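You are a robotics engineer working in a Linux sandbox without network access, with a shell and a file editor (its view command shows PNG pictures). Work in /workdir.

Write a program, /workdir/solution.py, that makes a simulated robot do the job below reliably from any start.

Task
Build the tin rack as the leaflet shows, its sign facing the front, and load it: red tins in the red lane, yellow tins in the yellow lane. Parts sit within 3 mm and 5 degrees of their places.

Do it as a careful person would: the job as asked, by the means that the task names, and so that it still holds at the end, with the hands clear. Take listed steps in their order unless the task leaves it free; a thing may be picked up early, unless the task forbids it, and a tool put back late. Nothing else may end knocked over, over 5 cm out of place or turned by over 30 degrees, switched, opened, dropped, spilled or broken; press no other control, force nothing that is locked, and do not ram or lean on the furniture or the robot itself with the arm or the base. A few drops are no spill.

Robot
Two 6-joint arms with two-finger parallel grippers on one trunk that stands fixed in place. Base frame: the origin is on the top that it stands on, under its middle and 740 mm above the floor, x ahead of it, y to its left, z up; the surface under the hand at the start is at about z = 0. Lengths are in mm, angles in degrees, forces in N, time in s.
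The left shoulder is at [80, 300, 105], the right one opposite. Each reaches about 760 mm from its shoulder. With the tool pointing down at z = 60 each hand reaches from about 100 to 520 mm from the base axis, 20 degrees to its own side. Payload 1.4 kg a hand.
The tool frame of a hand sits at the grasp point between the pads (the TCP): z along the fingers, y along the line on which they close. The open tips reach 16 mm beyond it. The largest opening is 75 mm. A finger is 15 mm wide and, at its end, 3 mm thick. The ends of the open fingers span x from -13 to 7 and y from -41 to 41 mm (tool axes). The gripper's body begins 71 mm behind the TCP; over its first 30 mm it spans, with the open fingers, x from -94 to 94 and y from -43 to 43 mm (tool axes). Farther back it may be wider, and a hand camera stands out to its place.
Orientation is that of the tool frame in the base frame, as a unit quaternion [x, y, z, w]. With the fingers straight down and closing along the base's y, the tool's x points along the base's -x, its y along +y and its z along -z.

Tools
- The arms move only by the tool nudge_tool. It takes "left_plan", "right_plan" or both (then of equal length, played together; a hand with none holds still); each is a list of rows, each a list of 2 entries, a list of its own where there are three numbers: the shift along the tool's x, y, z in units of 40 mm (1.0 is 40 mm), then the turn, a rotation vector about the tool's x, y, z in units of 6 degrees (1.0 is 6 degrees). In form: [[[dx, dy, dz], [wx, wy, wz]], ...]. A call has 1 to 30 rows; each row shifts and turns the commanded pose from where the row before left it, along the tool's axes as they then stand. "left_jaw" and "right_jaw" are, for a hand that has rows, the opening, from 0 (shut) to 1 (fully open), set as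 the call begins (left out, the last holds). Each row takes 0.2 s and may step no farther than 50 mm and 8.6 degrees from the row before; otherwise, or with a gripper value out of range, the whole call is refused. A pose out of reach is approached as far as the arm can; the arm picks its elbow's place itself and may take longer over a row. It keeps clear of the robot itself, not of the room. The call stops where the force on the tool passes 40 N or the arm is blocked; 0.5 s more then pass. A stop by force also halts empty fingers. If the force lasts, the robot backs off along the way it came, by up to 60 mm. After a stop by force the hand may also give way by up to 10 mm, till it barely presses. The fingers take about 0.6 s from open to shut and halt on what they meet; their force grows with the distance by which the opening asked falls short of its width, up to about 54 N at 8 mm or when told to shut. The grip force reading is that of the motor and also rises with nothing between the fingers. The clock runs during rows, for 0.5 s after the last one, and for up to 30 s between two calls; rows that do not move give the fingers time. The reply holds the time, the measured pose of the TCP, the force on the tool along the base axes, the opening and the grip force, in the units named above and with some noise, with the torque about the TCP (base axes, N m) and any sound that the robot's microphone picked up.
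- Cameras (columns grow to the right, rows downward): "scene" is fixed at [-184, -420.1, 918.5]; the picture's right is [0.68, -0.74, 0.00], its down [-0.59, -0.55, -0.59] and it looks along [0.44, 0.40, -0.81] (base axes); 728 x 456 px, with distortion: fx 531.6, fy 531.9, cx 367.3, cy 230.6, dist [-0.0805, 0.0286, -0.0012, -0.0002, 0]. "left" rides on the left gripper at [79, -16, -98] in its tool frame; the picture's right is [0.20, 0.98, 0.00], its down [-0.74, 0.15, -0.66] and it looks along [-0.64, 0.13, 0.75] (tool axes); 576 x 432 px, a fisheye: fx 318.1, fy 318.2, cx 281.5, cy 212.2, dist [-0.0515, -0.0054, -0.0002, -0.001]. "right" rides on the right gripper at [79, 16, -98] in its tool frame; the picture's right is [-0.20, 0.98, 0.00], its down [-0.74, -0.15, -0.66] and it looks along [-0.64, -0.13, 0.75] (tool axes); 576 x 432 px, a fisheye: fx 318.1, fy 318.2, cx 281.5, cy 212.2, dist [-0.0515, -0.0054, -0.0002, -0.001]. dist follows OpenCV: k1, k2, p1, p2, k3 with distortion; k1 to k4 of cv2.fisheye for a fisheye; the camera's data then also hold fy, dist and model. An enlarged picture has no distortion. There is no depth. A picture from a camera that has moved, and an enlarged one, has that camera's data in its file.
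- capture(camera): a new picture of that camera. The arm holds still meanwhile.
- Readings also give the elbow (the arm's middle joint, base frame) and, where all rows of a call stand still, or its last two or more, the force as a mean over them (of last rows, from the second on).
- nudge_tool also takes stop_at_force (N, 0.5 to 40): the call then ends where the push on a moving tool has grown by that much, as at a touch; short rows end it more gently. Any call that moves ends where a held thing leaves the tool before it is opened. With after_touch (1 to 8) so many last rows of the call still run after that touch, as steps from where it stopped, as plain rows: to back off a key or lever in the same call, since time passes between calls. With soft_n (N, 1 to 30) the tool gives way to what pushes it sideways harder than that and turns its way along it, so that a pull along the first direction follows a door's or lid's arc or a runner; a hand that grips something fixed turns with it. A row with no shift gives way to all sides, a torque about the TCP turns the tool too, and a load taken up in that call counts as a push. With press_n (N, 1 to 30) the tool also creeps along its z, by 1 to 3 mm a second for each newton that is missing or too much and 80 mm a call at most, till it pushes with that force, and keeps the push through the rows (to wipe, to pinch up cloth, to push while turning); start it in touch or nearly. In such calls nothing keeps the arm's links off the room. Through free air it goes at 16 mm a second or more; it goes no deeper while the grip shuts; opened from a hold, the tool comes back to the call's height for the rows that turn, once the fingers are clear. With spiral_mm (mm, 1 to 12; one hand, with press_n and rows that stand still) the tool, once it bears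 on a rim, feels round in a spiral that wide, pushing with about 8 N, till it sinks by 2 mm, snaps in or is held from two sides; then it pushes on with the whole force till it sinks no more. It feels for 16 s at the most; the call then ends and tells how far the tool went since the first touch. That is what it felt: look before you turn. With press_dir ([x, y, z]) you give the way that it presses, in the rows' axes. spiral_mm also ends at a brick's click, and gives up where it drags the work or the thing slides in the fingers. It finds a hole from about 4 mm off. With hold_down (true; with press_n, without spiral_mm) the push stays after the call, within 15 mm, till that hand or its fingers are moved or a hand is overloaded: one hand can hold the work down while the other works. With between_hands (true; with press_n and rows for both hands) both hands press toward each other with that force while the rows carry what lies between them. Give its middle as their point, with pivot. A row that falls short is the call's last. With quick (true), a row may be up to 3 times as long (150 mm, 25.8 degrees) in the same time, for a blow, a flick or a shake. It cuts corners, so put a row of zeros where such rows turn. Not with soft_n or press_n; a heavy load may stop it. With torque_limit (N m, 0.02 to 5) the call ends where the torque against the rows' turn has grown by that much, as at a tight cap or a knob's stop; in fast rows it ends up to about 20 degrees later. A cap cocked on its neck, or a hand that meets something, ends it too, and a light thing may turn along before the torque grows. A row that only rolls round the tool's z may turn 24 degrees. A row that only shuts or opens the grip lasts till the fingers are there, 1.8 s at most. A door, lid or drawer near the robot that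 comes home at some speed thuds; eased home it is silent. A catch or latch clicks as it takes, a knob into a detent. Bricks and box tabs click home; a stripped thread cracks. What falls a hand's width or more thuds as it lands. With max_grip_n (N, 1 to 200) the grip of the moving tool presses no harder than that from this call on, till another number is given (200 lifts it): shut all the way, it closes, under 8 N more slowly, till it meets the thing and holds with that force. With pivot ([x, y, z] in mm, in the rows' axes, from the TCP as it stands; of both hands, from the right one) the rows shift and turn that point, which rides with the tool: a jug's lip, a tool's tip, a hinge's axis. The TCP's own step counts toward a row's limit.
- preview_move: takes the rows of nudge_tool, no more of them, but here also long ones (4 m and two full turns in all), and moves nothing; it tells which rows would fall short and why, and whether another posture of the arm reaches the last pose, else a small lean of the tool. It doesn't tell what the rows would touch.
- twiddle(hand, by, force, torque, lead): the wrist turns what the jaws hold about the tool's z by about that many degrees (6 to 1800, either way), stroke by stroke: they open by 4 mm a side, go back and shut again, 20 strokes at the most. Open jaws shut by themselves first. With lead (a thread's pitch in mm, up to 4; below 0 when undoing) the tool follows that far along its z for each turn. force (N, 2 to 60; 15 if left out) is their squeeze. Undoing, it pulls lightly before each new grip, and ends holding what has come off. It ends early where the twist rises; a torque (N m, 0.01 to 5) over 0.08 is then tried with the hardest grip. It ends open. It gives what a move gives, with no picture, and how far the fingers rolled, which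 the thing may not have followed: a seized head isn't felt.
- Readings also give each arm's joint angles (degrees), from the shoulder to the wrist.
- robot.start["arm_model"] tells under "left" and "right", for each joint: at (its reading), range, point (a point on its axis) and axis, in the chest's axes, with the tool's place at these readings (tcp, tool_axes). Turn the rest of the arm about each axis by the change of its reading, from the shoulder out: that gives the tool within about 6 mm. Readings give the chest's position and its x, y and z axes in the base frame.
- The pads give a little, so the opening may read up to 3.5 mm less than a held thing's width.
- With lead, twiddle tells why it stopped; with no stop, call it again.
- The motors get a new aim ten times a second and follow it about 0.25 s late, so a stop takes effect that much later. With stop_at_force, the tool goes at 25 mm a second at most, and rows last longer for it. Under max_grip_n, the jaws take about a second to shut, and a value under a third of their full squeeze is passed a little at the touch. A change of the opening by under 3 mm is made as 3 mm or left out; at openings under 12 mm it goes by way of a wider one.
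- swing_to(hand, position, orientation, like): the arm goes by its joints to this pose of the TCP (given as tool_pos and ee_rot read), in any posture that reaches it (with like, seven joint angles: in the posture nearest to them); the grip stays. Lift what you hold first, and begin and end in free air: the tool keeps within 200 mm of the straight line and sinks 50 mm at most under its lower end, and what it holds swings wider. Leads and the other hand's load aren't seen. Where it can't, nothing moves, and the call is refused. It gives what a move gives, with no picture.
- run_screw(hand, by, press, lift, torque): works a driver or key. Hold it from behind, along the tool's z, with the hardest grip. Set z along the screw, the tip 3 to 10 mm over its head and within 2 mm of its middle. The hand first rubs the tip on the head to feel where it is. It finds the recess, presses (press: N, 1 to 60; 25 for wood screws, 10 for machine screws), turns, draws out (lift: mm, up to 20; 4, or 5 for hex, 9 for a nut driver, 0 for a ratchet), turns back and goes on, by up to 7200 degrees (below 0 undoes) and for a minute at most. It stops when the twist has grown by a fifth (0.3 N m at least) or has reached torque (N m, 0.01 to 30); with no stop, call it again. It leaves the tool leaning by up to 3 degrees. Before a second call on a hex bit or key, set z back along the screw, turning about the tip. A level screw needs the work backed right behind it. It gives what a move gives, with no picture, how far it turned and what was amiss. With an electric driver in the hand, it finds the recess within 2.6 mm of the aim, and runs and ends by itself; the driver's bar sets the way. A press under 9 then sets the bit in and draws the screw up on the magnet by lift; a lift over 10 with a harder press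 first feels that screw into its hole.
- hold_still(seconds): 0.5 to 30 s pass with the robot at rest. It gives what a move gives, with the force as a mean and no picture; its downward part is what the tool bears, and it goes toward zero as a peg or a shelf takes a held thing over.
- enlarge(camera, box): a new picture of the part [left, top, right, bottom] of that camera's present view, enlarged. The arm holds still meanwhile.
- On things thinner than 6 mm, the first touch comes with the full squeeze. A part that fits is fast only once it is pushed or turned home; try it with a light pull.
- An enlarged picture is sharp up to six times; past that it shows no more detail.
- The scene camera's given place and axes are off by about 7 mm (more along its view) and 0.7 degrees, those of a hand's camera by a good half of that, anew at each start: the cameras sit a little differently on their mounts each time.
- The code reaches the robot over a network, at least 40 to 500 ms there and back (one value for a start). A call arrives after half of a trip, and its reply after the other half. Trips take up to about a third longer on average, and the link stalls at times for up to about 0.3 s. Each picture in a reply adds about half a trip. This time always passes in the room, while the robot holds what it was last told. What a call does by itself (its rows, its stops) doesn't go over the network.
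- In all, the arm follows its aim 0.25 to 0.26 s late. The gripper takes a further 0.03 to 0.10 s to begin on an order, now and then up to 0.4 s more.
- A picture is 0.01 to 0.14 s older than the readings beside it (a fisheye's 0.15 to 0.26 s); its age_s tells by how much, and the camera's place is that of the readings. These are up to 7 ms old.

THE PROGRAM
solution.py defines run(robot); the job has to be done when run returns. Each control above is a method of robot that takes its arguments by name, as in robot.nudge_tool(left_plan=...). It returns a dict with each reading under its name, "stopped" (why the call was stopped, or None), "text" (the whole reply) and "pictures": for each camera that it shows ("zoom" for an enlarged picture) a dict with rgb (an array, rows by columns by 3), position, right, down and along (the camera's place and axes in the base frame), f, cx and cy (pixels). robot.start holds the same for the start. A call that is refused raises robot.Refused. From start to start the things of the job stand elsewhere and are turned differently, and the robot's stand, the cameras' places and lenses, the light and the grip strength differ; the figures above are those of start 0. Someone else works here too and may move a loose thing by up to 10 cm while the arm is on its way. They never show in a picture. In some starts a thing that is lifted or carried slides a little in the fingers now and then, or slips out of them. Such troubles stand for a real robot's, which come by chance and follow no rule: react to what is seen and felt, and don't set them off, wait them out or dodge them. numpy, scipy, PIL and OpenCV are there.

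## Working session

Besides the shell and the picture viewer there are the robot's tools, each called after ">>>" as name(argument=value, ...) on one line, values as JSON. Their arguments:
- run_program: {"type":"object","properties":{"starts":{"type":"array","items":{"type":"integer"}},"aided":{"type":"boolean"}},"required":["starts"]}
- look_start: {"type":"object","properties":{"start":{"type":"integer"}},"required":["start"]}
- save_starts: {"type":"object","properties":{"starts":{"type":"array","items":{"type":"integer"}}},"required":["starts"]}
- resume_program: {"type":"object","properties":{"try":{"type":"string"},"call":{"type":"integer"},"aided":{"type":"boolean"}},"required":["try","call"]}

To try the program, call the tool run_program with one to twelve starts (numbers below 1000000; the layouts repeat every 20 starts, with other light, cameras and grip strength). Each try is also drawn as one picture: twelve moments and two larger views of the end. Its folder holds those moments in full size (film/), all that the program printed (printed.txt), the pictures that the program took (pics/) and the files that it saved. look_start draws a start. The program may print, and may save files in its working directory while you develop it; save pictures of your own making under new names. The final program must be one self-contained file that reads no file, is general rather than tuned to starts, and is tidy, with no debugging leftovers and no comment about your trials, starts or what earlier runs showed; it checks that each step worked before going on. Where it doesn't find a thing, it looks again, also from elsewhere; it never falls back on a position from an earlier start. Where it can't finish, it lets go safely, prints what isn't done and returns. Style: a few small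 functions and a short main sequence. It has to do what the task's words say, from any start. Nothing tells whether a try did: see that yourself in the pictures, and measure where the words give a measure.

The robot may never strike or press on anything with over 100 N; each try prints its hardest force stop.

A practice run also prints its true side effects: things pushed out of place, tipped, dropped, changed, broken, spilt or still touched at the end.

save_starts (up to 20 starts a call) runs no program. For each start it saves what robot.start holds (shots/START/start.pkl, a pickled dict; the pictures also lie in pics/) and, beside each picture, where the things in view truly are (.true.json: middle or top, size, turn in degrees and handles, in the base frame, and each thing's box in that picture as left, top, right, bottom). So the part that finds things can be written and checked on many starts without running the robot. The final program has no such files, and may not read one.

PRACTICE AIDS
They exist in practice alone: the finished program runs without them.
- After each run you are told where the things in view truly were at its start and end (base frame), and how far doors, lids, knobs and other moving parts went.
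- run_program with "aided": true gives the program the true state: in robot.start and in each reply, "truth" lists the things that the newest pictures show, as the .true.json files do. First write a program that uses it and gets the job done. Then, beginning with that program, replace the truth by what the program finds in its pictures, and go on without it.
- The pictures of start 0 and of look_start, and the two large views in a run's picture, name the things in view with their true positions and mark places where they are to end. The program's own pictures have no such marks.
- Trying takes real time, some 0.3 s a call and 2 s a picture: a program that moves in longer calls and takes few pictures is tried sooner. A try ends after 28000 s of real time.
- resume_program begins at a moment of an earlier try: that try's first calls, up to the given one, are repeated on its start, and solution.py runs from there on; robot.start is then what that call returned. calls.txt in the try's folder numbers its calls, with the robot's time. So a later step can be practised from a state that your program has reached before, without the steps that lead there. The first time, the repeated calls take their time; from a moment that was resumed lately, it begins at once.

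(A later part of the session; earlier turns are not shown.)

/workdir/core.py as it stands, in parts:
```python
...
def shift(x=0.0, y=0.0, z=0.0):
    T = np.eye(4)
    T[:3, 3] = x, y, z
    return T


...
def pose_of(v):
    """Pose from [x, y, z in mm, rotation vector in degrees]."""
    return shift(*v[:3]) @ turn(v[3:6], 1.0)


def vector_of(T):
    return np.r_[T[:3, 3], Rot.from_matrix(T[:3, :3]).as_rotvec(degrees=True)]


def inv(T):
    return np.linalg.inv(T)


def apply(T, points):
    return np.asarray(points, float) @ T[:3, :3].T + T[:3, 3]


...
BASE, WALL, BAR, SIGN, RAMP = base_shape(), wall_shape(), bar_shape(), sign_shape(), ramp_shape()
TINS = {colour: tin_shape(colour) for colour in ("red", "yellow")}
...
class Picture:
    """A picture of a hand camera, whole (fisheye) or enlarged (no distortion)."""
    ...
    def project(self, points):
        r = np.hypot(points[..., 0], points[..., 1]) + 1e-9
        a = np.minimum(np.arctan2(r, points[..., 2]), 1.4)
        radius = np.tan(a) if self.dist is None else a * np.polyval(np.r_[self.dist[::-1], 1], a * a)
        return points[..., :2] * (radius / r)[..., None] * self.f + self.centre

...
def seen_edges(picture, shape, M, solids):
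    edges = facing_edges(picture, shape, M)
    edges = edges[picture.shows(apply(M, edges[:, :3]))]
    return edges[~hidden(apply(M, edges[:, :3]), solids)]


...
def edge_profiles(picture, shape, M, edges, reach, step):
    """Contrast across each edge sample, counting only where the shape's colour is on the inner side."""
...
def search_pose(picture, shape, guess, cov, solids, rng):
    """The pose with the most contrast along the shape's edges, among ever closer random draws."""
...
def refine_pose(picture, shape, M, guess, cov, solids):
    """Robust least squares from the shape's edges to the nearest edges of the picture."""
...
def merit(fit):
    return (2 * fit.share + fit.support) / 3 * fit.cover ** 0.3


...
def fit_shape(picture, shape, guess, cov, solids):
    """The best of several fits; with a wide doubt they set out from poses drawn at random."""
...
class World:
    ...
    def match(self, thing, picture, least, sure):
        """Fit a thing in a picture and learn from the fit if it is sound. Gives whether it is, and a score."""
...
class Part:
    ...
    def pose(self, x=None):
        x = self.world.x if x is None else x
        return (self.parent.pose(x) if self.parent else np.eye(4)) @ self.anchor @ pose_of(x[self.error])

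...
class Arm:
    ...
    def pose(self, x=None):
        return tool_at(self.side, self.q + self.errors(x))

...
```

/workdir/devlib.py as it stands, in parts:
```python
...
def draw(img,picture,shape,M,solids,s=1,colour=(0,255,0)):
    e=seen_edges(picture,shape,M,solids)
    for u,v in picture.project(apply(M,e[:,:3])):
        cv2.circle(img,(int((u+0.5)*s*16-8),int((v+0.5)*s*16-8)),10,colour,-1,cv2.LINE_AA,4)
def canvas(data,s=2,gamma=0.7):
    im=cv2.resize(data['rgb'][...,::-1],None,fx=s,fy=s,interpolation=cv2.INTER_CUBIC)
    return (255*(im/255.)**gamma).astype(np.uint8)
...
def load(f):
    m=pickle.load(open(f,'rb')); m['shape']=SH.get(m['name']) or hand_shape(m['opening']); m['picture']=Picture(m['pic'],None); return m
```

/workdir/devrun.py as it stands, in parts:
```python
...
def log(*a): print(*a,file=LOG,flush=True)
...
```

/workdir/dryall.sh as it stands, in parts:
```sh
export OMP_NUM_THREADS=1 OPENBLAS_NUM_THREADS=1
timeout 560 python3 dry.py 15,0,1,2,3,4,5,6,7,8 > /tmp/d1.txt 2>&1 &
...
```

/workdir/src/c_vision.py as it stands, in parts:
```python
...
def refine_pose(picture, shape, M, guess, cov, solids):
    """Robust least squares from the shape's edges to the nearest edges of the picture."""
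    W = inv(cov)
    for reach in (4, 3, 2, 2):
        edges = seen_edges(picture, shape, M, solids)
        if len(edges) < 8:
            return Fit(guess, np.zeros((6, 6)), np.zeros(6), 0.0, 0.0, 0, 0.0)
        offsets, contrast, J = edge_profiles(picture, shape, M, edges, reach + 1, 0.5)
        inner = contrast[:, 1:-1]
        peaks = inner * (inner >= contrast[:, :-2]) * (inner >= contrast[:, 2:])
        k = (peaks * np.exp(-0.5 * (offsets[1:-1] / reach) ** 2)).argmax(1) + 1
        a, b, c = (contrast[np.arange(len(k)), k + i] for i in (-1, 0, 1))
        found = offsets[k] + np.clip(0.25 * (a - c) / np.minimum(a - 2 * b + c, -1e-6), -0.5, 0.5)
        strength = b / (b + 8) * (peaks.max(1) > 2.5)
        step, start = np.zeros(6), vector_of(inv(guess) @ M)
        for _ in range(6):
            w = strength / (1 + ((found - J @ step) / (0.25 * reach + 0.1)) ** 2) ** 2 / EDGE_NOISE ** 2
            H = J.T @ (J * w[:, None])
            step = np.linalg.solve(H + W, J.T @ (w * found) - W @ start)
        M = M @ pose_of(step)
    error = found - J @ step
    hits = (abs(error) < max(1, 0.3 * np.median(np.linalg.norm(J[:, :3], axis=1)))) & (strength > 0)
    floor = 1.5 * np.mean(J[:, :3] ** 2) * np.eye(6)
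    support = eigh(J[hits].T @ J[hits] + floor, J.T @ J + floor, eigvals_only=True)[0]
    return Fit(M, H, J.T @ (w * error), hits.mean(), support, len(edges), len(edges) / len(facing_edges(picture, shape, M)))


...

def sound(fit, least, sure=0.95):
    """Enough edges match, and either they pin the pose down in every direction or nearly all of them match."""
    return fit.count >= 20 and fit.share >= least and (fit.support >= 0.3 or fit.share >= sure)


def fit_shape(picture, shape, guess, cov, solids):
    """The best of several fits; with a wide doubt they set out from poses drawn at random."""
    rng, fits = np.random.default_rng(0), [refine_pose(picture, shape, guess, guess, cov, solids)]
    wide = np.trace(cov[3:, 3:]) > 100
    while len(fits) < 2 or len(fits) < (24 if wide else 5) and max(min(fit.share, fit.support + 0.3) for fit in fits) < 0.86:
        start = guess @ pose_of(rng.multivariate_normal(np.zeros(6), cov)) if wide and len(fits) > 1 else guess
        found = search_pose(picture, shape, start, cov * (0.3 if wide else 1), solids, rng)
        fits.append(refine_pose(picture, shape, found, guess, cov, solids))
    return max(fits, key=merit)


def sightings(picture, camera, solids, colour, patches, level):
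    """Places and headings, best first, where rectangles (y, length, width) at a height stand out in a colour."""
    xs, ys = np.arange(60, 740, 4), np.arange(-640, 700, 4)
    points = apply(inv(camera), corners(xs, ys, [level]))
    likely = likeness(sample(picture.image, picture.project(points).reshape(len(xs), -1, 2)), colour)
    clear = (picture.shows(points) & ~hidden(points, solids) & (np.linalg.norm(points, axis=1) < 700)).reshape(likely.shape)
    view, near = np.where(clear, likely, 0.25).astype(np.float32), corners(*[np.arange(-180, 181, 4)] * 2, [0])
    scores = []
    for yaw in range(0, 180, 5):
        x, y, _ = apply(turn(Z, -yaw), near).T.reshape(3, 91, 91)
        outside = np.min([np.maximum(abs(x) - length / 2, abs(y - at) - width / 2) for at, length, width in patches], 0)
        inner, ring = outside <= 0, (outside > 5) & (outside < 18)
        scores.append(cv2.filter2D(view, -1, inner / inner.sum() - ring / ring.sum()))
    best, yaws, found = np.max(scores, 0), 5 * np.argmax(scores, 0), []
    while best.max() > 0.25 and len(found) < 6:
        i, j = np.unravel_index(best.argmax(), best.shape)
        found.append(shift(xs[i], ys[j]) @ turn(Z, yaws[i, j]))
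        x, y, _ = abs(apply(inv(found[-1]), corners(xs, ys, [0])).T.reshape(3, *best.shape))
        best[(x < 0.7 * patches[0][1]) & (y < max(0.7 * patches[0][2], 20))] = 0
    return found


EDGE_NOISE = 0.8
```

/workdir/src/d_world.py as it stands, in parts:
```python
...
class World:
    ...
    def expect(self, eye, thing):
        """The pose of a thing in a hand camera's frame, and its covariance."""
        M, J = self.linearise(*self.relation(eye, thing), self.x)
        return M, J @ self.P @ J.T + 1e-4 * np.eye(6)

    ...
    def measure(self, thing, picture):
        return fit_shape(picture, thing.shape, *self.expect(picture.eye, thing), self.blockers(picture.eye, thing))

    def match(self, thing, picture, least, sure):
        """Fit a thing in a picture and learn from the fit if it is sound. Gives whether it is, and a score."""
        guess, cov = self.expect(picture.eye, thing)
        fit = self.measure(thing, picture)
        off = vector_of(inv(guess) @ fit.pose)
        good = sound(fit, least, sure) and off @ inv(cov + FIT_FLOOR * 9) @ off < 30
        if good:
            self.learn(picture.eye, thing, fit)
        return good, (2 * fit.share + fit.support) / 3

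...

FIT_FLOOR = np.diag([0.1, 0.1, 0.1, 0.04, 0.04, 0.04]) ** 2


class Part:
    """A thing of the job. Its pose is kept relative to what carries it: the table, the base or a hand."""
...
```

```bash
cd /workdir; grep -B14 -A8 "MISHAP the rack" runs/036_start53/log.txt | grep -v "^hover" | cut -c1-150;  grep -B12 -A6 "MISHAP the rack" runs/036_start54/log.txt | grep -v "^hover" | cut -c1-150
```

```text
#302 456s l 5  p [287.7 -52.5  77.4] f [ 1.  1. -0.] q [53 36 67 73 92 55] g 5.1  
#303 458s l 5  p [289.6 -54.   83.2] f [ 0. -0.  1.] q [53 36 66 74 92 55] g 5.1  
#304 460s l 5  p [288.6 -53.9  79.8] f [-2.  3. -1.] q [53 36 66 74 92 55] g 5.1  
entry (0, 0) [ 5.15 -0.45 12.76 -0.15 -4.    0.01] lean 0.0
#305 462s l 5  p [287.7 -54.3  67.3] f [ 2. -1.  0.] q [53 37 68 72 92 55] g 5.1  
#306 463s l 5  p [282.7 -54.2  67.2] f [ 2. -2.  2.] q [54 35 71 70 93 56] g 5.1  
#307 465s l 5  p [287.4 -52.9  59.9] f [-3.  4. -1.] q [52 39 67 73 90 54] g 5.1  
#308 466s l 2  p [287.6 -53.   58. ] f [ 2. -2.  4.] q [52 39 67 72 89 54] g 5.1  
felt [ 0.68  0.65 -0.53  0.01 -0.12  0.  ] -0.3
  o161 r base       0.94/0.18/210 d [ 0.07 -0.11  0.14 -0.01  0.02  0.02] s [0.79 1.71 1.14 0.24 0.11 0.22] 0.3s
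  o161 r base       0.93/0.18/211 d [ 0.14 -0.08  0.27  0.01  0.04  0.01] s [3.1  3.45 1.14 0.24 0.11 2.01] 0.3s
MISHAP the rack is not where it was
== checkpoint 4m1 call 309 real 806 {'nudg': 432, 'prev': 73, 'capt': 155, 'enla': 50}
#310 469s l 8  p [289.  -51.8 155.8] f [ 0. -1. -2.] q [52 35 52 86 90 54] g 5.1  
#312 473s l 13  p [340.8 299.5 174.1] f [ 1. -0.  0.] q [-1 10 82 86 88 -1] g 5.1  
#314 475s r 7 {'right_jaw': 1.0} p [204.7 -89.3 258.3] f [ 0. -1.  3.] q [ 74 -16  94  79 105 -60] g 74.9  
  o162 r base       1.00/1.00/321 d [-1.95  2.95  2.6   0.26  0.36 -0.23] s [2.75 2.21 2.72 0.24 0.44 0.39] 0.1s
home? True [ 68.46 348.55 119.18  -0.34  -0.82  -2.23] 359.7 120.0
watch 2.58 [ 11.73 -31.07 111.37  65.71  27.59  53.74]
#317 480s r 11 {'right_jaw': 1.0} p [ 271.8 -211.1  221.6] f [0. 1. 2.] q [ 12 -31 111  66  62 -54] g 74.9  
  o205 r wall       0.00/0.00/0 d [ 0. -0. -0. -0. -0.  0.] s [0.31 0.27 0.27 0.42 0.09 0.09] 0.0s
  o205 r red tin    0.83/0.73/110 d [-0.21 -0.25  0.18  0.02  0.19  0.11] s [2.24 0.62 2.25 0.7  1.66 0.72] 0.2s
#460 671s r 5  p [325.4  18.1 115.2] f [-1. -1. -1.] q [ 48  24  77  64  73 -45] g 52.5  
#461 672s r 5  p [326.9  19.1 117.5] f [ 1.  0. -1.] q [ 47  24  76  64  73 -45] g 52.5  
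  o206 r base       0.67/0.03/27 d [-0.02  0.41  0.09  0.08 -0.    0.  ] s [1.32 1.38 1.3  0.24 0.24 0.12] 0.2s
  o206 r cross bar  0.76/0.15/106 d [-0.84  1.52 -0.59  0.15 -0.17 -0.12] s [1.26 1.22 1.12 0.3  0.33 0.14] 0.1s
  o206 r cross bar  0.72/0.08/97 d [-0.53  0.55  0.54  0.11  0.13  0.01] s [1.13 1.14 1.67 0.33 0.25 0.15] 0.1s
  o206 r wall       0.74/0.07/77 d [-0.44 -0.51 -0.74  0.07  0.1  -0.01] s [1.33 1.29 1.6  0.53 0.24 0.12] 0.1s
  o206 r wall       0.79/0.09/140 d [-0.91 -0.82 -0.61  0.25  0.16 -0.1 ] s [1.34 1.28 1.34 0.5  0.24 0.12] 0.2s
  o206 r wall       0.00/0.00/0 d [ 0.  0.  0. -0. -0. -0.] s [1.37 1.29 1.1  0.62 0.24 0.12] 0.0s
MISHAP the rack is not where it was
== checkpoint 8m1 call 462 real 1072 {'nudg': 660, 'prev': 58, 'capt': 195, 'enla': 77}
#463 675s r 4  p [327.4  17.5 150.1] f [-3. -3. -2.] q [ 47  25  69  71  73 -45] g 52.5  
#465 679s r 15  p [ 342.8 -300.7  172.3] f [ 4.  1. -0.] q [-1 10 82 85 88 -1] g 52.5  
#467 682s l 9 {'left_jaw': 1.0} p [307.8  68.6 255.7] f [2. 1. 0.] q [25  4 79 77 64 58] g 74.9  
  o207 l base       0.84/0.68/204 d [ 1.18  0.17 -0.72 -0.17 -0.06  0.06] s [1.97 2.84 2.75 0.44 0.27 0.33] 0.3s
home? True [320.75  16.21 111.77  -5.88  -4.73 -94.36] 384.9 116.7
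```

```bash
cd /workdir; cat > t25.py <<'E'
import re,glob,collections
for D in sorted(glob.glob('runs/0[23]*')):
    try: L=open(D+'/log.txt').read().split('== checkpoint')[0].split('\n')
    except: continue
    best=collections.defaultdict(list)
    for l in L:
        m=re.match(r'\s+(o\d+) (\w) (.*?)\s+([\d.]+)/([\d.]+)/(\d+) d \[(.*?)\] s \[(.*?)\]',l)
        if m:
            s=[float(x) for x in m.group(8).split()]
            if float(m.group(4))>=0.66 and m.group(3)!='hand' and s[5]>3.9: best[m.group(3)[:3]].append(m.group(4)[1:]+'/'+m.group(5)[1:] if m.group(4)[0]=='0' else '1')
    if best: print(D[5:], ' | '.join(k+' '+' '.join(v) for k,v in best.items() if k in('bas','ram','par')))
E
python3 t25.py | cut -c1-260
```

```text
023_start35 bas .99/.97 .75/.33
024_start35 bas .99/.97 .73/.31 | par .87/.66 | ram .99/.92 .98/.87 .99/.95 .69/.24
025_start21 bas .80/.36 1 | par .91/.76
025_start35 bas .99/.97 .75/.31 | par .91/.61 | ram 1 .99/.96 .99/.95 .69/.30
026_start21 bas .79/.38 1 | par .90/.66 | ram 1 .95/.36 .75/.45 .99/.90
026_start22 bas .77/.44 .98/.87 | par .93/.69 | ram 1 .97/.57 .96/.75 .87/.11 .87/.21 1
026_start23 bas .77/.37 1 | par .86/.58 | ram .94/.79 .78/.41 .68/.26 .99/.99 1 .77/.52 .93/.87 .75/.47
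027_start41 bas .77/.53 .99/.97 | par .84/.47 | ram 1 .87/.32 .69/.47 .90/.71
027_start42 bas .77/.46 .98/.90 | par .92/.62 | ram .99/.94 .90/.26 .96/.58 .87/.07 .98/.88 .99/.92
027_start43 bas .76/.46 .99/.98 | par .86/.59 | ram .66/.19 .91/.60 .81/.64 .97/.84 .70/.27 .97/.95 .69/.36 .97/.80 .80/.35
028_start44 bas .76/.34 1 1 | par .93/.79 | ram .98/.94 .97/.91 .69/.34 1 .94/.71 .99/.94 .96/.77 .97/.84 .98/.94 .99/.96
028_start45 bas .74/.33 1 | par .90/.77 | ram .87/.71 .92/.69 .96/.80
028_start47 bas 1 .82/.35 .94/.71 | par .92/.64 | ram .86/.62 .99/.96 .79/.45 .67/.37
031_start44 bas .77/.41 1 1 | par .93/.83 | ram 1 .97/.81 .70/.31 .99/.97 .94/.71 .97/.88 .97/.85 .98/.93 .98/.92 .98/.91
031_start46 bas .77/.41 .99/.96 | par .91/.69 | ram .73/.40 1 .95/.77 .87/.40 .95/.83
031_start51 bas .99/.95 .78/.38 | par .88/.54 | ram .94/.56 .84/.66 .99/.93 .91/.13 .92/.82 .68/.22 .98/.80 .76/.36 .97/.93 .88/.13
032_start48 bas .76/.42 .98/.91 | par .87/.57 | ram .81/.55 .90/.49 .77/.59 .69/.49 .94/.87 .93/.71
032_start49 bas .76/.41 .99/.96 | par .91/.68 | ram .88/.48 .86/.43 .95/.63 .99/.87 .73/.08
032_start50 bas .77/.51 1
032_start71 bas .97/.83 .71/.26 | par .88/.50 | ram .96/.87 .81/.60 1 .90/.22 .95/.86 .76/.34 .94/.65 .67/.36 1 .99/.91
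036_start50 bas .74/.42 .71/.36 .67/.34 | par .83/.48 .87/.63 .67/.55 .89/.77 | ram 1 .91/.33 .70/.34 .93/.39 .84/.71 .84/.48 .81/.14 .67/.36 .75/.44 .78/.39 .71/.36 1 .85/.47 .85/.50 .76/.50 .87/.78
036_start52 bas .76/.46 1 | par .88/.68 .67/.45 .94/.71 | ram .93/.82 .71/.49 .98/.72 .97/.87 .69/.07 .88/.62
036_start53 bas .75/.30 1 .74/.31 1 | par .90/.80 | ram 1 .82/.31 .73/.26 .68/.45
036_start54 bas .73/.38 .91/.54 .98/.65 | par .89/.62 .68/.33 .91/.77 | ram .99/.97 .73/.37 .97/.86 .69/.48 .97/.86 .73/.41 .94/.29 .73/.16 .83/.57 .84/.37 .75/.26 1 1 .86/.09 .75/.22 .74/.51 1 .98/.87 .68/.37
```

```bash
cd /workdir; cat devlib.py | head -40; cat > t26.py <<'E'
from devlib import *
import sys
def fit2(picture, shape, guess, cov, solids, n=24):
    rng, fits = np.random.default_rng(0), [refine_pose(picture, shape, guess, guess, cov, solids)]
    while len(fits) < 2 or len(fits) < n and max(min(fit.share, fit.support + 0.3) for fit in fits) < 0.86:
        scattered = len(fits)>2
        start = guess @ pose_of(rng.multivariate_normal(np.zeros(6), cov)) if scattered else guess
        found = search_pose(picture, shape, start, cov * (0.3 if scattered else 1), solids, rng)
        fits.append(refine_pose(picture, shape, found, guess, cov, solids))
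    return max(fits, key=merit),len(fits)
for key in sys.argv[1:]:
    run,m=key.split('/')
    d=pickle.load(open(glob.glob(f'runs/{run}*/m{m}.pkl')[0],'rb'))
    pic=Picture(d['pic'],None); sh={s.name:s for s in (BASE,WALL,BAR,SIGN,RAMP,*TINS.values())}[d['name']]
    t=time.time(); f=fit_shape(pic,sh,d['guess'],d['cov'],d['blockers']); t1=time.time(); g,n=fit2(pic,sh,d['guess'],d['cov'],d['blockers'])
    print(key,d['name'],f'{f.share:.2f}/{f.support:.2f}',vector_of(inv(d['guess'])@f.pose).round(1),f'{t1-t:.1f}s -> {g.share:.2f}/{g.support:.2f}',vector_of(inv(d['guess'])@g.pose).round(1),n,f'{time.time()-t1:.1f}s')
E
python3 t26.py 036_start50/003_2 036_start50/003_3 036_start53/105_0 036_start53/106_0 036_start53/161_0 036_start53/036_0 036_start53/036_1 036_start53/045_0 036_start54/206_1 036_start54/206_2 036_start54/206_3 036_start54/206_4
```

```text
import pickle, sys, time
sys.path.insert(0,'/workdir')
from core import *
import core
np.set_printoptions(precision=2,suppress=True,linewidth=170)
class Fake:
    def __init__(s,start): s.start=start
def truth_pose(t):
    """shape, pose (may be ambiguous for ramps)"""
    n=t['name']; c=np.array(t['centre'],float); yaw=t['yaw']; z0=t['foot_top_z'][0]
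    if n=='tin rack base': return BASE, shift(c[0],c[1],z0)@turn(Z,yaw)
    if n=='lane wall': return WALL, shift(c[0],c[1],z0)@turn(Z,yaw+90)
    if n=='cross bar': return BAR, shift(c[0],c[1],z0)@turn(Z,yaw)
    if n=='rack sign': return SIGN, shift(c[0],c[1],z0)@turn(Z,yaw)
    if n=='lane ramp': return RAMP, shift(c[0],c[1],c[2]-16)@turn(Z,yaw+90)
    if n=='tomato paste tin': return TINS['red'], shift(*c)@turn(Z,yaw)
    if n=='chilli paste tin': return TINS['yellow'], shift(*c)@turn(Z,yaw)
    return None,None
def draw(img,picture,shape,M,solids,s=1,colour=(0,255,0)):
    e=seen_edges(picture,shape,M,solids)
    for u,v in picture.project(apply(M,e[:,:3])):
        cv2.circle(img,(int((u+0.5)*s*16-8),int((v+0.5)*s*16-8)),10,colour,-1,cv2.LINE_AA,4)
def canvas(data,s=2,gamma=0.7):
    im=cv2.resize(data['rgb'][...,::-1],None,fx=s,fy=s,interpolation=cv2.INTER_CUBIC)
    return (255*(im/255.)**gamma).astype(np.uint8)
import glob,os
SH={s.name:s for s in (BASE,WALL,BAR,SIGN,RAMP,KIT,*TINS.values())}
def load(f):
    m=pickle.load(open(f,'rb')); m['shape']=SH.get(m['name']) or hand_shape(m['opening']); m['picture']=Picture(m['pic'],None); return m
036_start50/003_2 base 0.74/0.42 [17.7  2.1 31.1 -3.4  3.8 -4. ] 0.3s -> 0.74/0.42 [17.7  2.1 31.1 -3.4  3.8 -4. ] 24 1.5s
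036_start50/003_3 base 0.71/0.36 [-18.   29.   30.8   3.5  -3.8  -4. ] 0.3s -> 0.71/0.36 [-18.   29.   30.8   3.5  -3.8  -4. ] 24 1.3s
036_start53/105_0 wall 0.69/0.08 [-0.9  4.1 -0.3  0.1  0.1 -0.4] 0.2s -> 0.88/0.66 [-4.8  4.7 -2.2  0.4  0.7 -0.2] 8 0.2s
036_start53/106_0 wall 0.92/0.18 [ 0.  -0.   0.1  0.1 -0.  -0. ] 0.1s -> 0.92/0.55 [-0.1 -0.   0.1  0.1 -0.  -0. ] 24 0.7s
036_start53/161_0 base 0.94/0.18 [ 0.1 -0.1  0.1 -0.   0.   0. ] 0.2s -> 0.94/0.18 [ 0.1 -0.1  0.1 -0.   0.   0. ] 24 1.0s
036_start53/036_0 ramp 0.79/0.43 [-14.4  -0.1  -1.6  -0.1  -0.3   0. ] 0.8s -> 0.81/0.45 [-14.3  -0.1  -1.6  -0.1  -0.3   0. ] 24 0.8sTraceback (most recent call last):
  File "/workdir/t26.py", line 13, in <module>
    d=pickle.load(open(glob.glob(f'runs/{run}*/m{m}.pkl')[0],'rb'))
                       ~~~~~~~~~~~~~~~~~~~~~~~~~~~~~~~~~~^^^
IndexError: list index out of range
```

```bash
cd /workdir; cat > t27.py <<'E'
from devlib import *
m=load('runs/036_start50/m003_3.pkl'); pic=m['picture']
for dy in range(-60,30,4):
    f=refine_pose(pic,BASE,m['pose']@shift(y=dy),m['guess'],m['cov'],m['blockers'])
    print(dy,f'{f.share:.2f}/{f.support:.2f} {f.cover:.2f}',vector_of(inv(m['guess'])@f.pose).round(1))
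w,v=np.linalg.eigh(m['cov']); print(np.sqrt(w)); print(v.T)
im=canvas(m['pic']); draw(im,pic,BASE,m['guess'],m['blockers'],2,(0,0,255)); draw(im,pic,BASE,m['pose'],m['blockers'],2); cv2.imwrite('v/m0.png',im[:500,100:900])
E
python3 t27.py
```

```text
-60 0.83/0.25 0.66 [-21.9 -28.5  27.2   3.3  -3.9  -4.1]
-56 0.83/0.24 0.66 [-21.8 -26.9  27.3   3.3  -3.9  -4.1]
-52 0.90/0.31 0.68 [-21.9 -21.2  28.3   4.2  -3.5  -3.7]
-48 0.98/0.83 0.70 [-19.9 -17.2  26.1   2.4  -4.8  -4.4]
-44 0.98/0.83 0.70 [-19.9 -17.2  26.    2.4  -4.8  -4.4]
-40 0.84/0.30 0.71 [-20.6 -11.7  27.9   3.1  -4.   -4.1]
-36 0.84/0.41 0.72 [-20.4  -7.6  28.4   3.4  -3.8  -4. ]
-32 0.81/0.28 0.73 [-20.3  -4.4  28.7   3.4  -3.8  -4. ]
-28 0.78/0.35 0.74 [-19.5   2.7  28.7   3.1  -4.1  -4.2]
-24 0.75/0.18 0.74 [-19.6   5.2  29.3   3.3  -3.9  -4.1]
-20 0.74/0.27 0.75 [-19.    9.4  29.1   3.   -4.1  -4.2]
-16 0.73/0.26 0.76 [-18.8  14.8  29.7   3.2  -4.   -4.1]
-12 0.74/0.33 0.77 [-19.2  17.1  30.7   4.   -3.6  -3.8]
-8 0.75/0.32 0.78 [-18.3  20.2  29.7   3.1  -4.1  -4.1]
-4 0.71/0.30 0.79 [-18.   25.3  30.1   3.   -4.   -4.2]
0 0.73/0.39 0.80 [-17.9  28.7  30.5   3.2  -4.   -4.1]
4 0.71/0.36 0.80 [-17.5  34.1  30.9   3.4  -4.   -4. ]
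8 0.71/0.36 0.80 [-17.5  34.2  30.9   3.4  -4.   -4. ]
12 0.66/0.29 0.81 [-16.8  41.8  31.1   2.8  -4.   -4.3]
16 0.63/0.20 0.82 [-16.6  44.7  31.2   2.9  -4.   -4.2]
20 0.64/0.26 0.82 [-16.3  46.8  31.1   2.7  -4.1  -4.3]
24 0.61/0.25 0.83 [-16.1  52.3  31.7   3.   -4.   -4.2]
28 0.57/0.14 0.83 [-15.9  56.5  32.1   3.   -3.9  -4.2]
[ 0.71  1.87  5.11  8.88 17.86 21.82]
[[-0.03 -0.   -0.09  0.13 -0.99  0.03]
 [-0.03  0.05  0.09 -0.95 -0.14 -0.26]
 [-0.02  0.08 -0.08  0.26  0.01 -0.96]
 [-0.67 -0.26  0.68  0.08 -0.03 -0.04]
 [ 0.72 -0.46  0.52  0.03 -0.07 -0.09]
 [-0.18 -0.84 -0.49 -0.08  0.04 -0.05]]
```

View /workdir/v/m0.png

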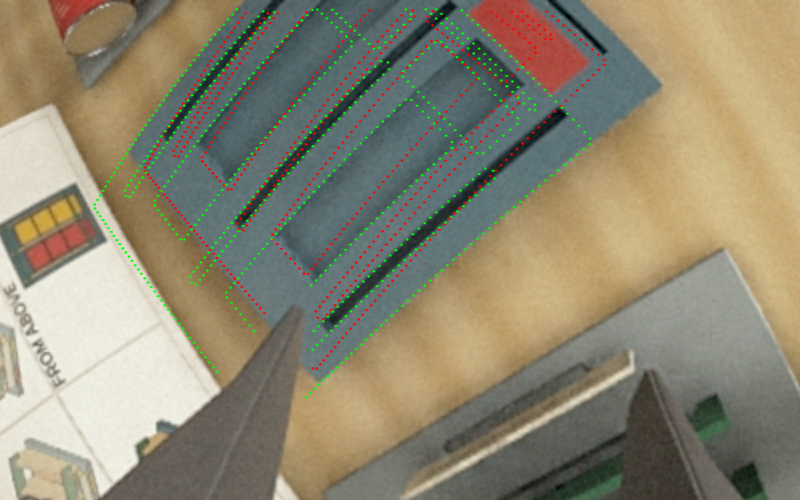

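```bash
cd /workdir; cat > t28.py <<'E'
import os; os.environ['OMP_NUM_THREADS']=os.environ['OPENBLAS_NUM_THREADS']='1'
from devlib import *
cv2.setNumThreads(1)
fine=lambda fit: min(fit.share, fit.support + 0.3) >= 0.86
for run in sys.argv[1:]:
  n=k=0; t0=time.time()
  for f in sorted(glob.glob(f'runs/{run}/m*.pkl')):
    m=load(f); pic,sh,guess,cov,bl=m['picture'],m['shape'],m['guess'],m['cov'],m['blockers']
    if sh.name=='hand' or (cov[5,5]>15 and sh is not BASE): continue
    old=refine_pose(pic,sh,m['pose'],guess,cov,bl); n+=1
    if fine(old) or old.count<20: continue
    W=inv(cov); maha=lambda fit: (lambda o:o@W@o)(vector_of(inv(guess)@fit.pose))
    best=old
    for axis in (0,1):
        span=3*np.sqrt(cov[axis,axis])
        ds=[s*d for d in np.arange(3,span+1,3) for s in (1,-1)]
        best=max([best]+[refine_pose(pic,sh,best.pose@shift(*d*np.eye(3)[axis]),guess,cov,bl) for d in ds],key=lambda fit: merit(fit)-0.003*maha(fit))
    d=vector_of(inv(old.pose)@best.pose); k+=1
    if abs(d[:3]).max()>1.5 and best.share>0.68: print(f[5:-4].replace('_start','/'),sh.name[:4],f'{old.share:.2f}/{old.support:.2f} m{maha(old):.0f} -> {best.share:.2f}/{best.support:.2f} m{maha(best):.0f}',d[:3].round(1),np.sqrt(np.diag(cov))[:3].round(1),flush=True)
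  print(run,n,k,round(time.time()-t0))
E
(timeout 550 python3 t28.py 036_start53 036_start50 > /tmp/a.txt 2>&1 &); timeout 550 python3 t28.py 036_start54 036_start52 > /tmp/b.txt 2>&1; sleep 20; cat /tmp/a.txt /tmp/b.txt
```

```text
036/53/m003_0 base 0.74/0.30 m2 -> 0.77/0.43 m3 [-0.1 -7.6 -0.2] [14.  18.8 11.7]
036/53/m004_0 base 0.73/0.30 m3 -> 0.76/0.37 m3 [ -0.  -10.7   0. ] [14.7 19.1 11.8]
036/53/m025_0 ramp 0.80/0.27 m1 -> 0.80/0.41 m1 [4.2 0.1 0.6] [ 5.5  0.6 10.3]
036/53/m027_0 ramp 0.81/0.28 m1 -> 0.82/0.34 m1 [1.8 0.  0.2] [10.2  0.6 15.2]
036/53/m105_0 wall 0.68/0.08 m5 -> 0.89/0.67 m12 [-3.8  0.6 -2. ] [2.8 2.  1.7]
036/53/m105_1 wall 0.68/0.08 m5 -> 0.89/0.67 m12 [-3.8  0.6 -2. ] [2.8 2.  1.7]
036/53/m148_0 wall 0.83/0.63 m5 -> 0.92/0.70 m9 [-4.5 -0.  -2. ] [2.8 2.3 1.7]
036/53/m220_0 sign 0.86/0.33 m12 -> 0.94/0.74 m19 [-2.4  0.1 -0.7] [1.8 0.8 1.3]
036/53/m220_1 sign 0.86/0.33 m12 -> 0.94/0.74 m19 [-2.4  0.1 -0.7] [1.8 0.8 1.3]
036/53/m264_0 base 0.57/0.17 m1 -> 0.75/0.32 m0 [-2.3 -0.4  0.3] [2.4 2.1 2.4]
036/53/m267_6 yell 0.79/0.56 m3 -> 0.80/0.65 m6 [ 4.3  0.  -0.1] [1.5 2.  1. ]
036_start53 488 164 23
036/50/m003_2 base 0.74/0.42 m24 -> 0.75/0.46 m24 [0.9 4.2 1.7] [15.4 20.3 16.6]
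036/50/m003_3 base 0.73/0.39 m23 -> 0.98/0.83 m38 [  1.  -46.2  -1.9] [14.6 20.3 15.4]
036/50/m004_0 base 0.72/0.40 m16 -> 0.72/0.46 m17 [ 0.1 -5.6  0.6] [5.9 5.7 3.9]
036/50/m022_6 base 0.76/0.41 m3 -> 0.79/0.52 m2 [-0.1  9.5 -0.5] [10.4 10.6  8.4]
036_start50 356 47 24
036/54/m003_0 base 0.73/0.38 m4 -> 0.73/0.43 m4 [-0.3  3.2 -0.5] [15.4 19.9 16. ]
036/54/m142_0 base 0.91/0.09 m0 -> 0.95/0.90 m1 [-0.1  0.8  2.2] [2.2 1.7 2.6]
036/54/m226_0 base 0.86/0.32 m9 -> 0.97/0.90 m2 [ 0.7 -3.4  3.6] [2.2 2.4 2.5]
036_start54 454 154 18
036/52/m048_0 base 0.82/0.58 m0 -> 0.92/0.74 m5 [ 1.7 -0.5  0. ] [0.7 1.  0.6]
036/52/m204_1 cros 0.73/0.17 m1 -> 0.77/0.16 m0 [ 1.6 -1.  -2.4] [2.1 2.2 2.7]
036/52/m208_1 cros 0.63/0.16 m1 -> 0.69/0.14 m0 [ 2.  -1.  -2.3] [2.1 1.6 2.6]
036_start52 505 190 22
```

```bash
cd /workdir; cat > t29.py <<'E'
from devlib import *
ims=[]
for key in sys.argv[1:]:
    run,k=key.split('/')
    f=[f for f in sorted(glob.glob(f'runs/{run}/m{k}_*.pkl')) if 'tin' in pickle.load(open(f,'rb'))['name']][-1]
    m=load(f); pic,sh,M=m['picture'],m['shape'],m['pose']
    e=seen_edges(pic,sh,M,m['blockers']); off,con,J=edge_profiles(pic,sh,M,e,3,0.5)
    inner=con[:,1:-1]; peaks=inner*(inner>=con[:,:-2])*(inner>=con[:,2:]); kk=(peaks*np.exp(-0.5*(off[1:-1]/2)**2)).argmax(1)+1
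    err=off[kk]; weak=peaks.max(1)<=2.5; tol=max(1,0.3*np.median(np.linalg.norm(J[:,:3],axis=1)))
    uv=pic.project(apply(M,e[:,:3])); S=4; im=canvas(m['pic'],S)
    for (u,v),w,x in zip(uv,weak,err): cv2.circle(im,(int((u+.5)*S),int((v+.5)*S)),2,(255,0,0) if w else (0,255,0) if abs(x)<tol else (255,0,255),-1)
    c=((uv.min(0)+uv.max(0))/2*S).astype(int); im=np.pad(im,((400,400),(400,400),(0,0)))[c[1]:c[1]+800,c[0]+100:c[0]+700]; ims.append(im); print(key,tol,weak.mean(),(abs(err)>=tol).mean())
cv2.imwrite('v/m0.png',np.hstack(ims))
E
python3 t29.py 036_start52/204 036_start52/207 036_start53/243
```

```text
036_start52/204 1 0.009708737864077669 0.34951456310679613
036_start52/207 1 0.04225352112676056 0.4225352112676056
036_start53/243 1 0.046153846153846156 0.34615384615384615
```

View /workdir/v/m0.png

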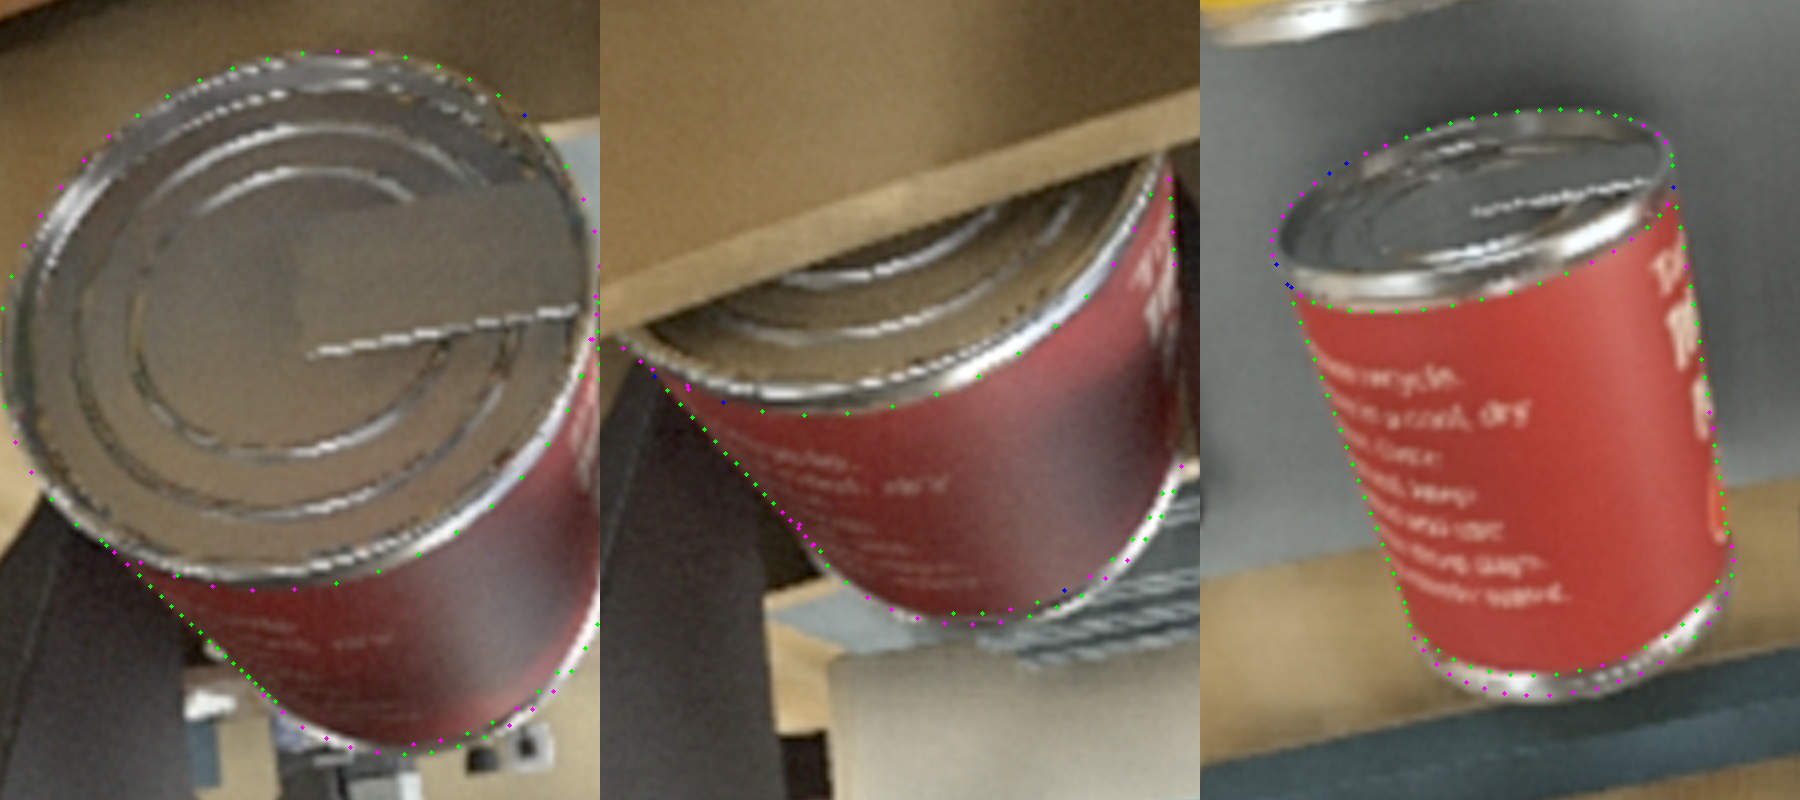

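```bash
cd /workdir; cp -r src src_v5; python3 - <<'E'
import re
p='/workdir/src/c_vision.py'; s=open(p).read()
s=s.replace('''    hits = (abs(error) < max(1, 0.3 * np.median(np.linalg.norm(J[:, :3], axis=1)))) & (strength > 0)
''','''    hits = (abs(error) < max(1.6 if shape.round else 1, 0.3 * np.median(np.linalg.norm(J[:, :3], axis=1)))) & (strength > 0)
''')
old=s[s.index('def fit_shape'):s.index('def sightings')]
new='''def fit_shape(picture, shape, guess, cov, solids):
    """The best of several fits. With a wide doubt they set out from poses drawn at random.

    Long edges match anywhere along their length, so a poor fit is also slid along the shape's axes.
    """
    refine = lambda start: refine_pose(picture, shape, start, guess, cov, solids)
    fine = lambda fit: min(fit.share, fit.support + 0.3) >= 0.86
    rng, fits, wide = np.random.default_rng(0), [refine(guess)], np.trace(cov[3:, 3:]) > 100
    while len(fits) < 2 or len(fits) < (24 if wide else 5) and not any(map(fine, fits)):
        start = guess @ pose_of(rng.multivariate_normal(np.zeros(6), cov)) if wide and len(fits) > 1 else guess
        fits.append(refine(search_pose(picture, shape, start, cov * (0.3 if wide else 1), solids, rng)))
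    best = max(fits, key=merit)
    for axis in (X, Y):
        if best.count and not fine(best):
            slides = [shift(*way * d * axis) for d in np.arange(3, 3 * np.sqrt(axis @ cov[:3, :3] @ axis) + 1, 3) for way in (1, -1)]
            best = max([best] + [refine(best.pose @ slide) for slide in slides], key=lambda fit: merit(fit) - 0.003 * surprise(fit, guess, cov))
    return best


'''
s=s.replace(old,new)
s=s.replace('''def sound(fit''','''def surprise(fit, guess, cov):
    """The square of the fit's distance from the guess, in standard deviations."""
    off = vector_of(inv(guess) @ fit.pose)
    return off @ inv(cov + 9 * FIT_FLOOR) @ off


def sound(fit''')
s=s.replace('EDGE_NOISE = 0.8\n','EDGE_NOISE, FIT_FLOOR = 0.8, np.diag([0.1, 0.1, 0.1, 0.04, 0.04, 0.04]) ** 2\n')
open(p,'w').write(s)
p='/workdir/src/d_world.py'; s=open(p).read()
s=s.replace('''        guess, cov = self.expect(picture.eye, thing)
        fit = self.measure(thing, picture)
        off = vector_of(inv(guess) @ fit.pose)
        good = sound(fit, least, sure) and off @ inv(cov + FIT_FLOOR * 9) @ off < 30
''','''        fit = self.measure(thing, picture)
        good = sound(fit, least, sure) and surprise(fit, *self.expect(picture.eye, thing)) < 30
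''')
s=s.replace('''FIT_FLOOR = np.diag([0.1, 0.1, 0.1, 0.04, 0.04, 0.04]) ** 2


''','')
open(p,'w').write(s)
E
python3 build.py devrun.py; cat > t30.py <<'E'
import os; os.environ['OMP_NUM_THREADS']=os.environ['OPENBLAS_NUM_THREADS']='1'
from devlib import *
import re,collections
cv2.setNumThreads(1)
T=collections.defaultdict(list)
for run in sys.argv[1:]:
  old={}; cnt=collections.Counter()
  for l in open(f'runs/{run}/log.txt'):
    m=re.match(r'\s+o(\d+) (\w) (.*?)\s+([\d.]+)/([\d.]+)/(\d+) d',l)
    if m: old[f'{m.group(1)}_{cnt[m.group(1)]}']=(m.group(3),float(m.group(4))); cnt[m.group(1)]+=1
  for k,(name,sh) in old.items():
    if 'tin' in name:
        m=load(f'runs/{run}/m{k}.pkl'); f=fit_shape(m['picture'],m['shape'],m['guess'],m['cov'],m['blockers'])
        T[('survey' if m['cov'][5,5]>24 and m['cov'][3,3]<5 else 'track', round(sh*10//1/10,1))].append((f.share,f.support,f.cover))
for k in sorted(T):
    a=np.array(T[k]); print(k,len(a),'share',np.percentile(a[:,0],[0,10,50,90,100]).round(2),'support',np.percentile(a[:,1],[0,10,50,90,100]).round(2))
E
timeout 570 python3 t30.py 036_start52 036_start53 036_start54 036_start50 032_start48 032_start49 032_start71
```

```text
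('survey', 0.1) 2 share [0.31 0.32 0.37 0.41 0.42] support [0.13 0.15 0.23 0.31 0.33]
('survey', 0.2) 6 share [0.36 0.37 0.41 0.5  0.56] support [0.14 0.18 0.25 0.38 0.46]
('survey', 0.3) 15 share [0.35 0.39 0.46 0.65 0.69] support [0.16 0.18 0.26 0.41 0.47]
('survey', 0.4) 9 share [0.48 0.53 0.6  0.68 0.74] support [0.22 0.27 0.33 0.57 0.59]
('survey', 0.5) 3 share [0.64 0.65 0.7  0.82 0.85] support [0.52 0.53 0.55 0.67 0.7 ]
('survey', 0.6) 10 share [0.61 0.63 0.76 0.89 0.92] support [0.2  0.22 0.46 0.53 0.64]
('survey', 0.7) 17 share [0.72 0.81 0.88 0.9  0.93] support [0.48 0.63 0.73 0.82 0.85]
('survey', 0.8) 50 share [0.87 0.88 0.92 0.96 0.97] support [0.61 0.71 0.79 0.88 0.94]
('survey', 0.9) 13 share [0.92 0.93 0.95 0.97 0.98] support [0.78 0.79 0.85 0.9  0.9 ]
('track', 0.5) 2 share [0.74 0.74 0.75 0.75 0.75] support [0.53 0.54 0.58 0.63 0.64]
('track', 0.6) 21 share [0.77 0.78 0.84 0.87 0.89] support [0.38 0.56 0.67 0.74 0.78]
('track', 0.7) 173 share [0.78 0.84 0.88 0.92 0.95] support [0.62 0.67 0.77 0.84 0.89]
('track', 0.8) 86 share [0.86 0.89 0.93 0.95 0.98] support [0.66 0.75 0.83 0.9  0.96]
('track', 0.9) 3 share [0.93 0.94 0.97 0.99 1.  ] support [0.84 0.85 0.92 0.98 1.  ]
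```

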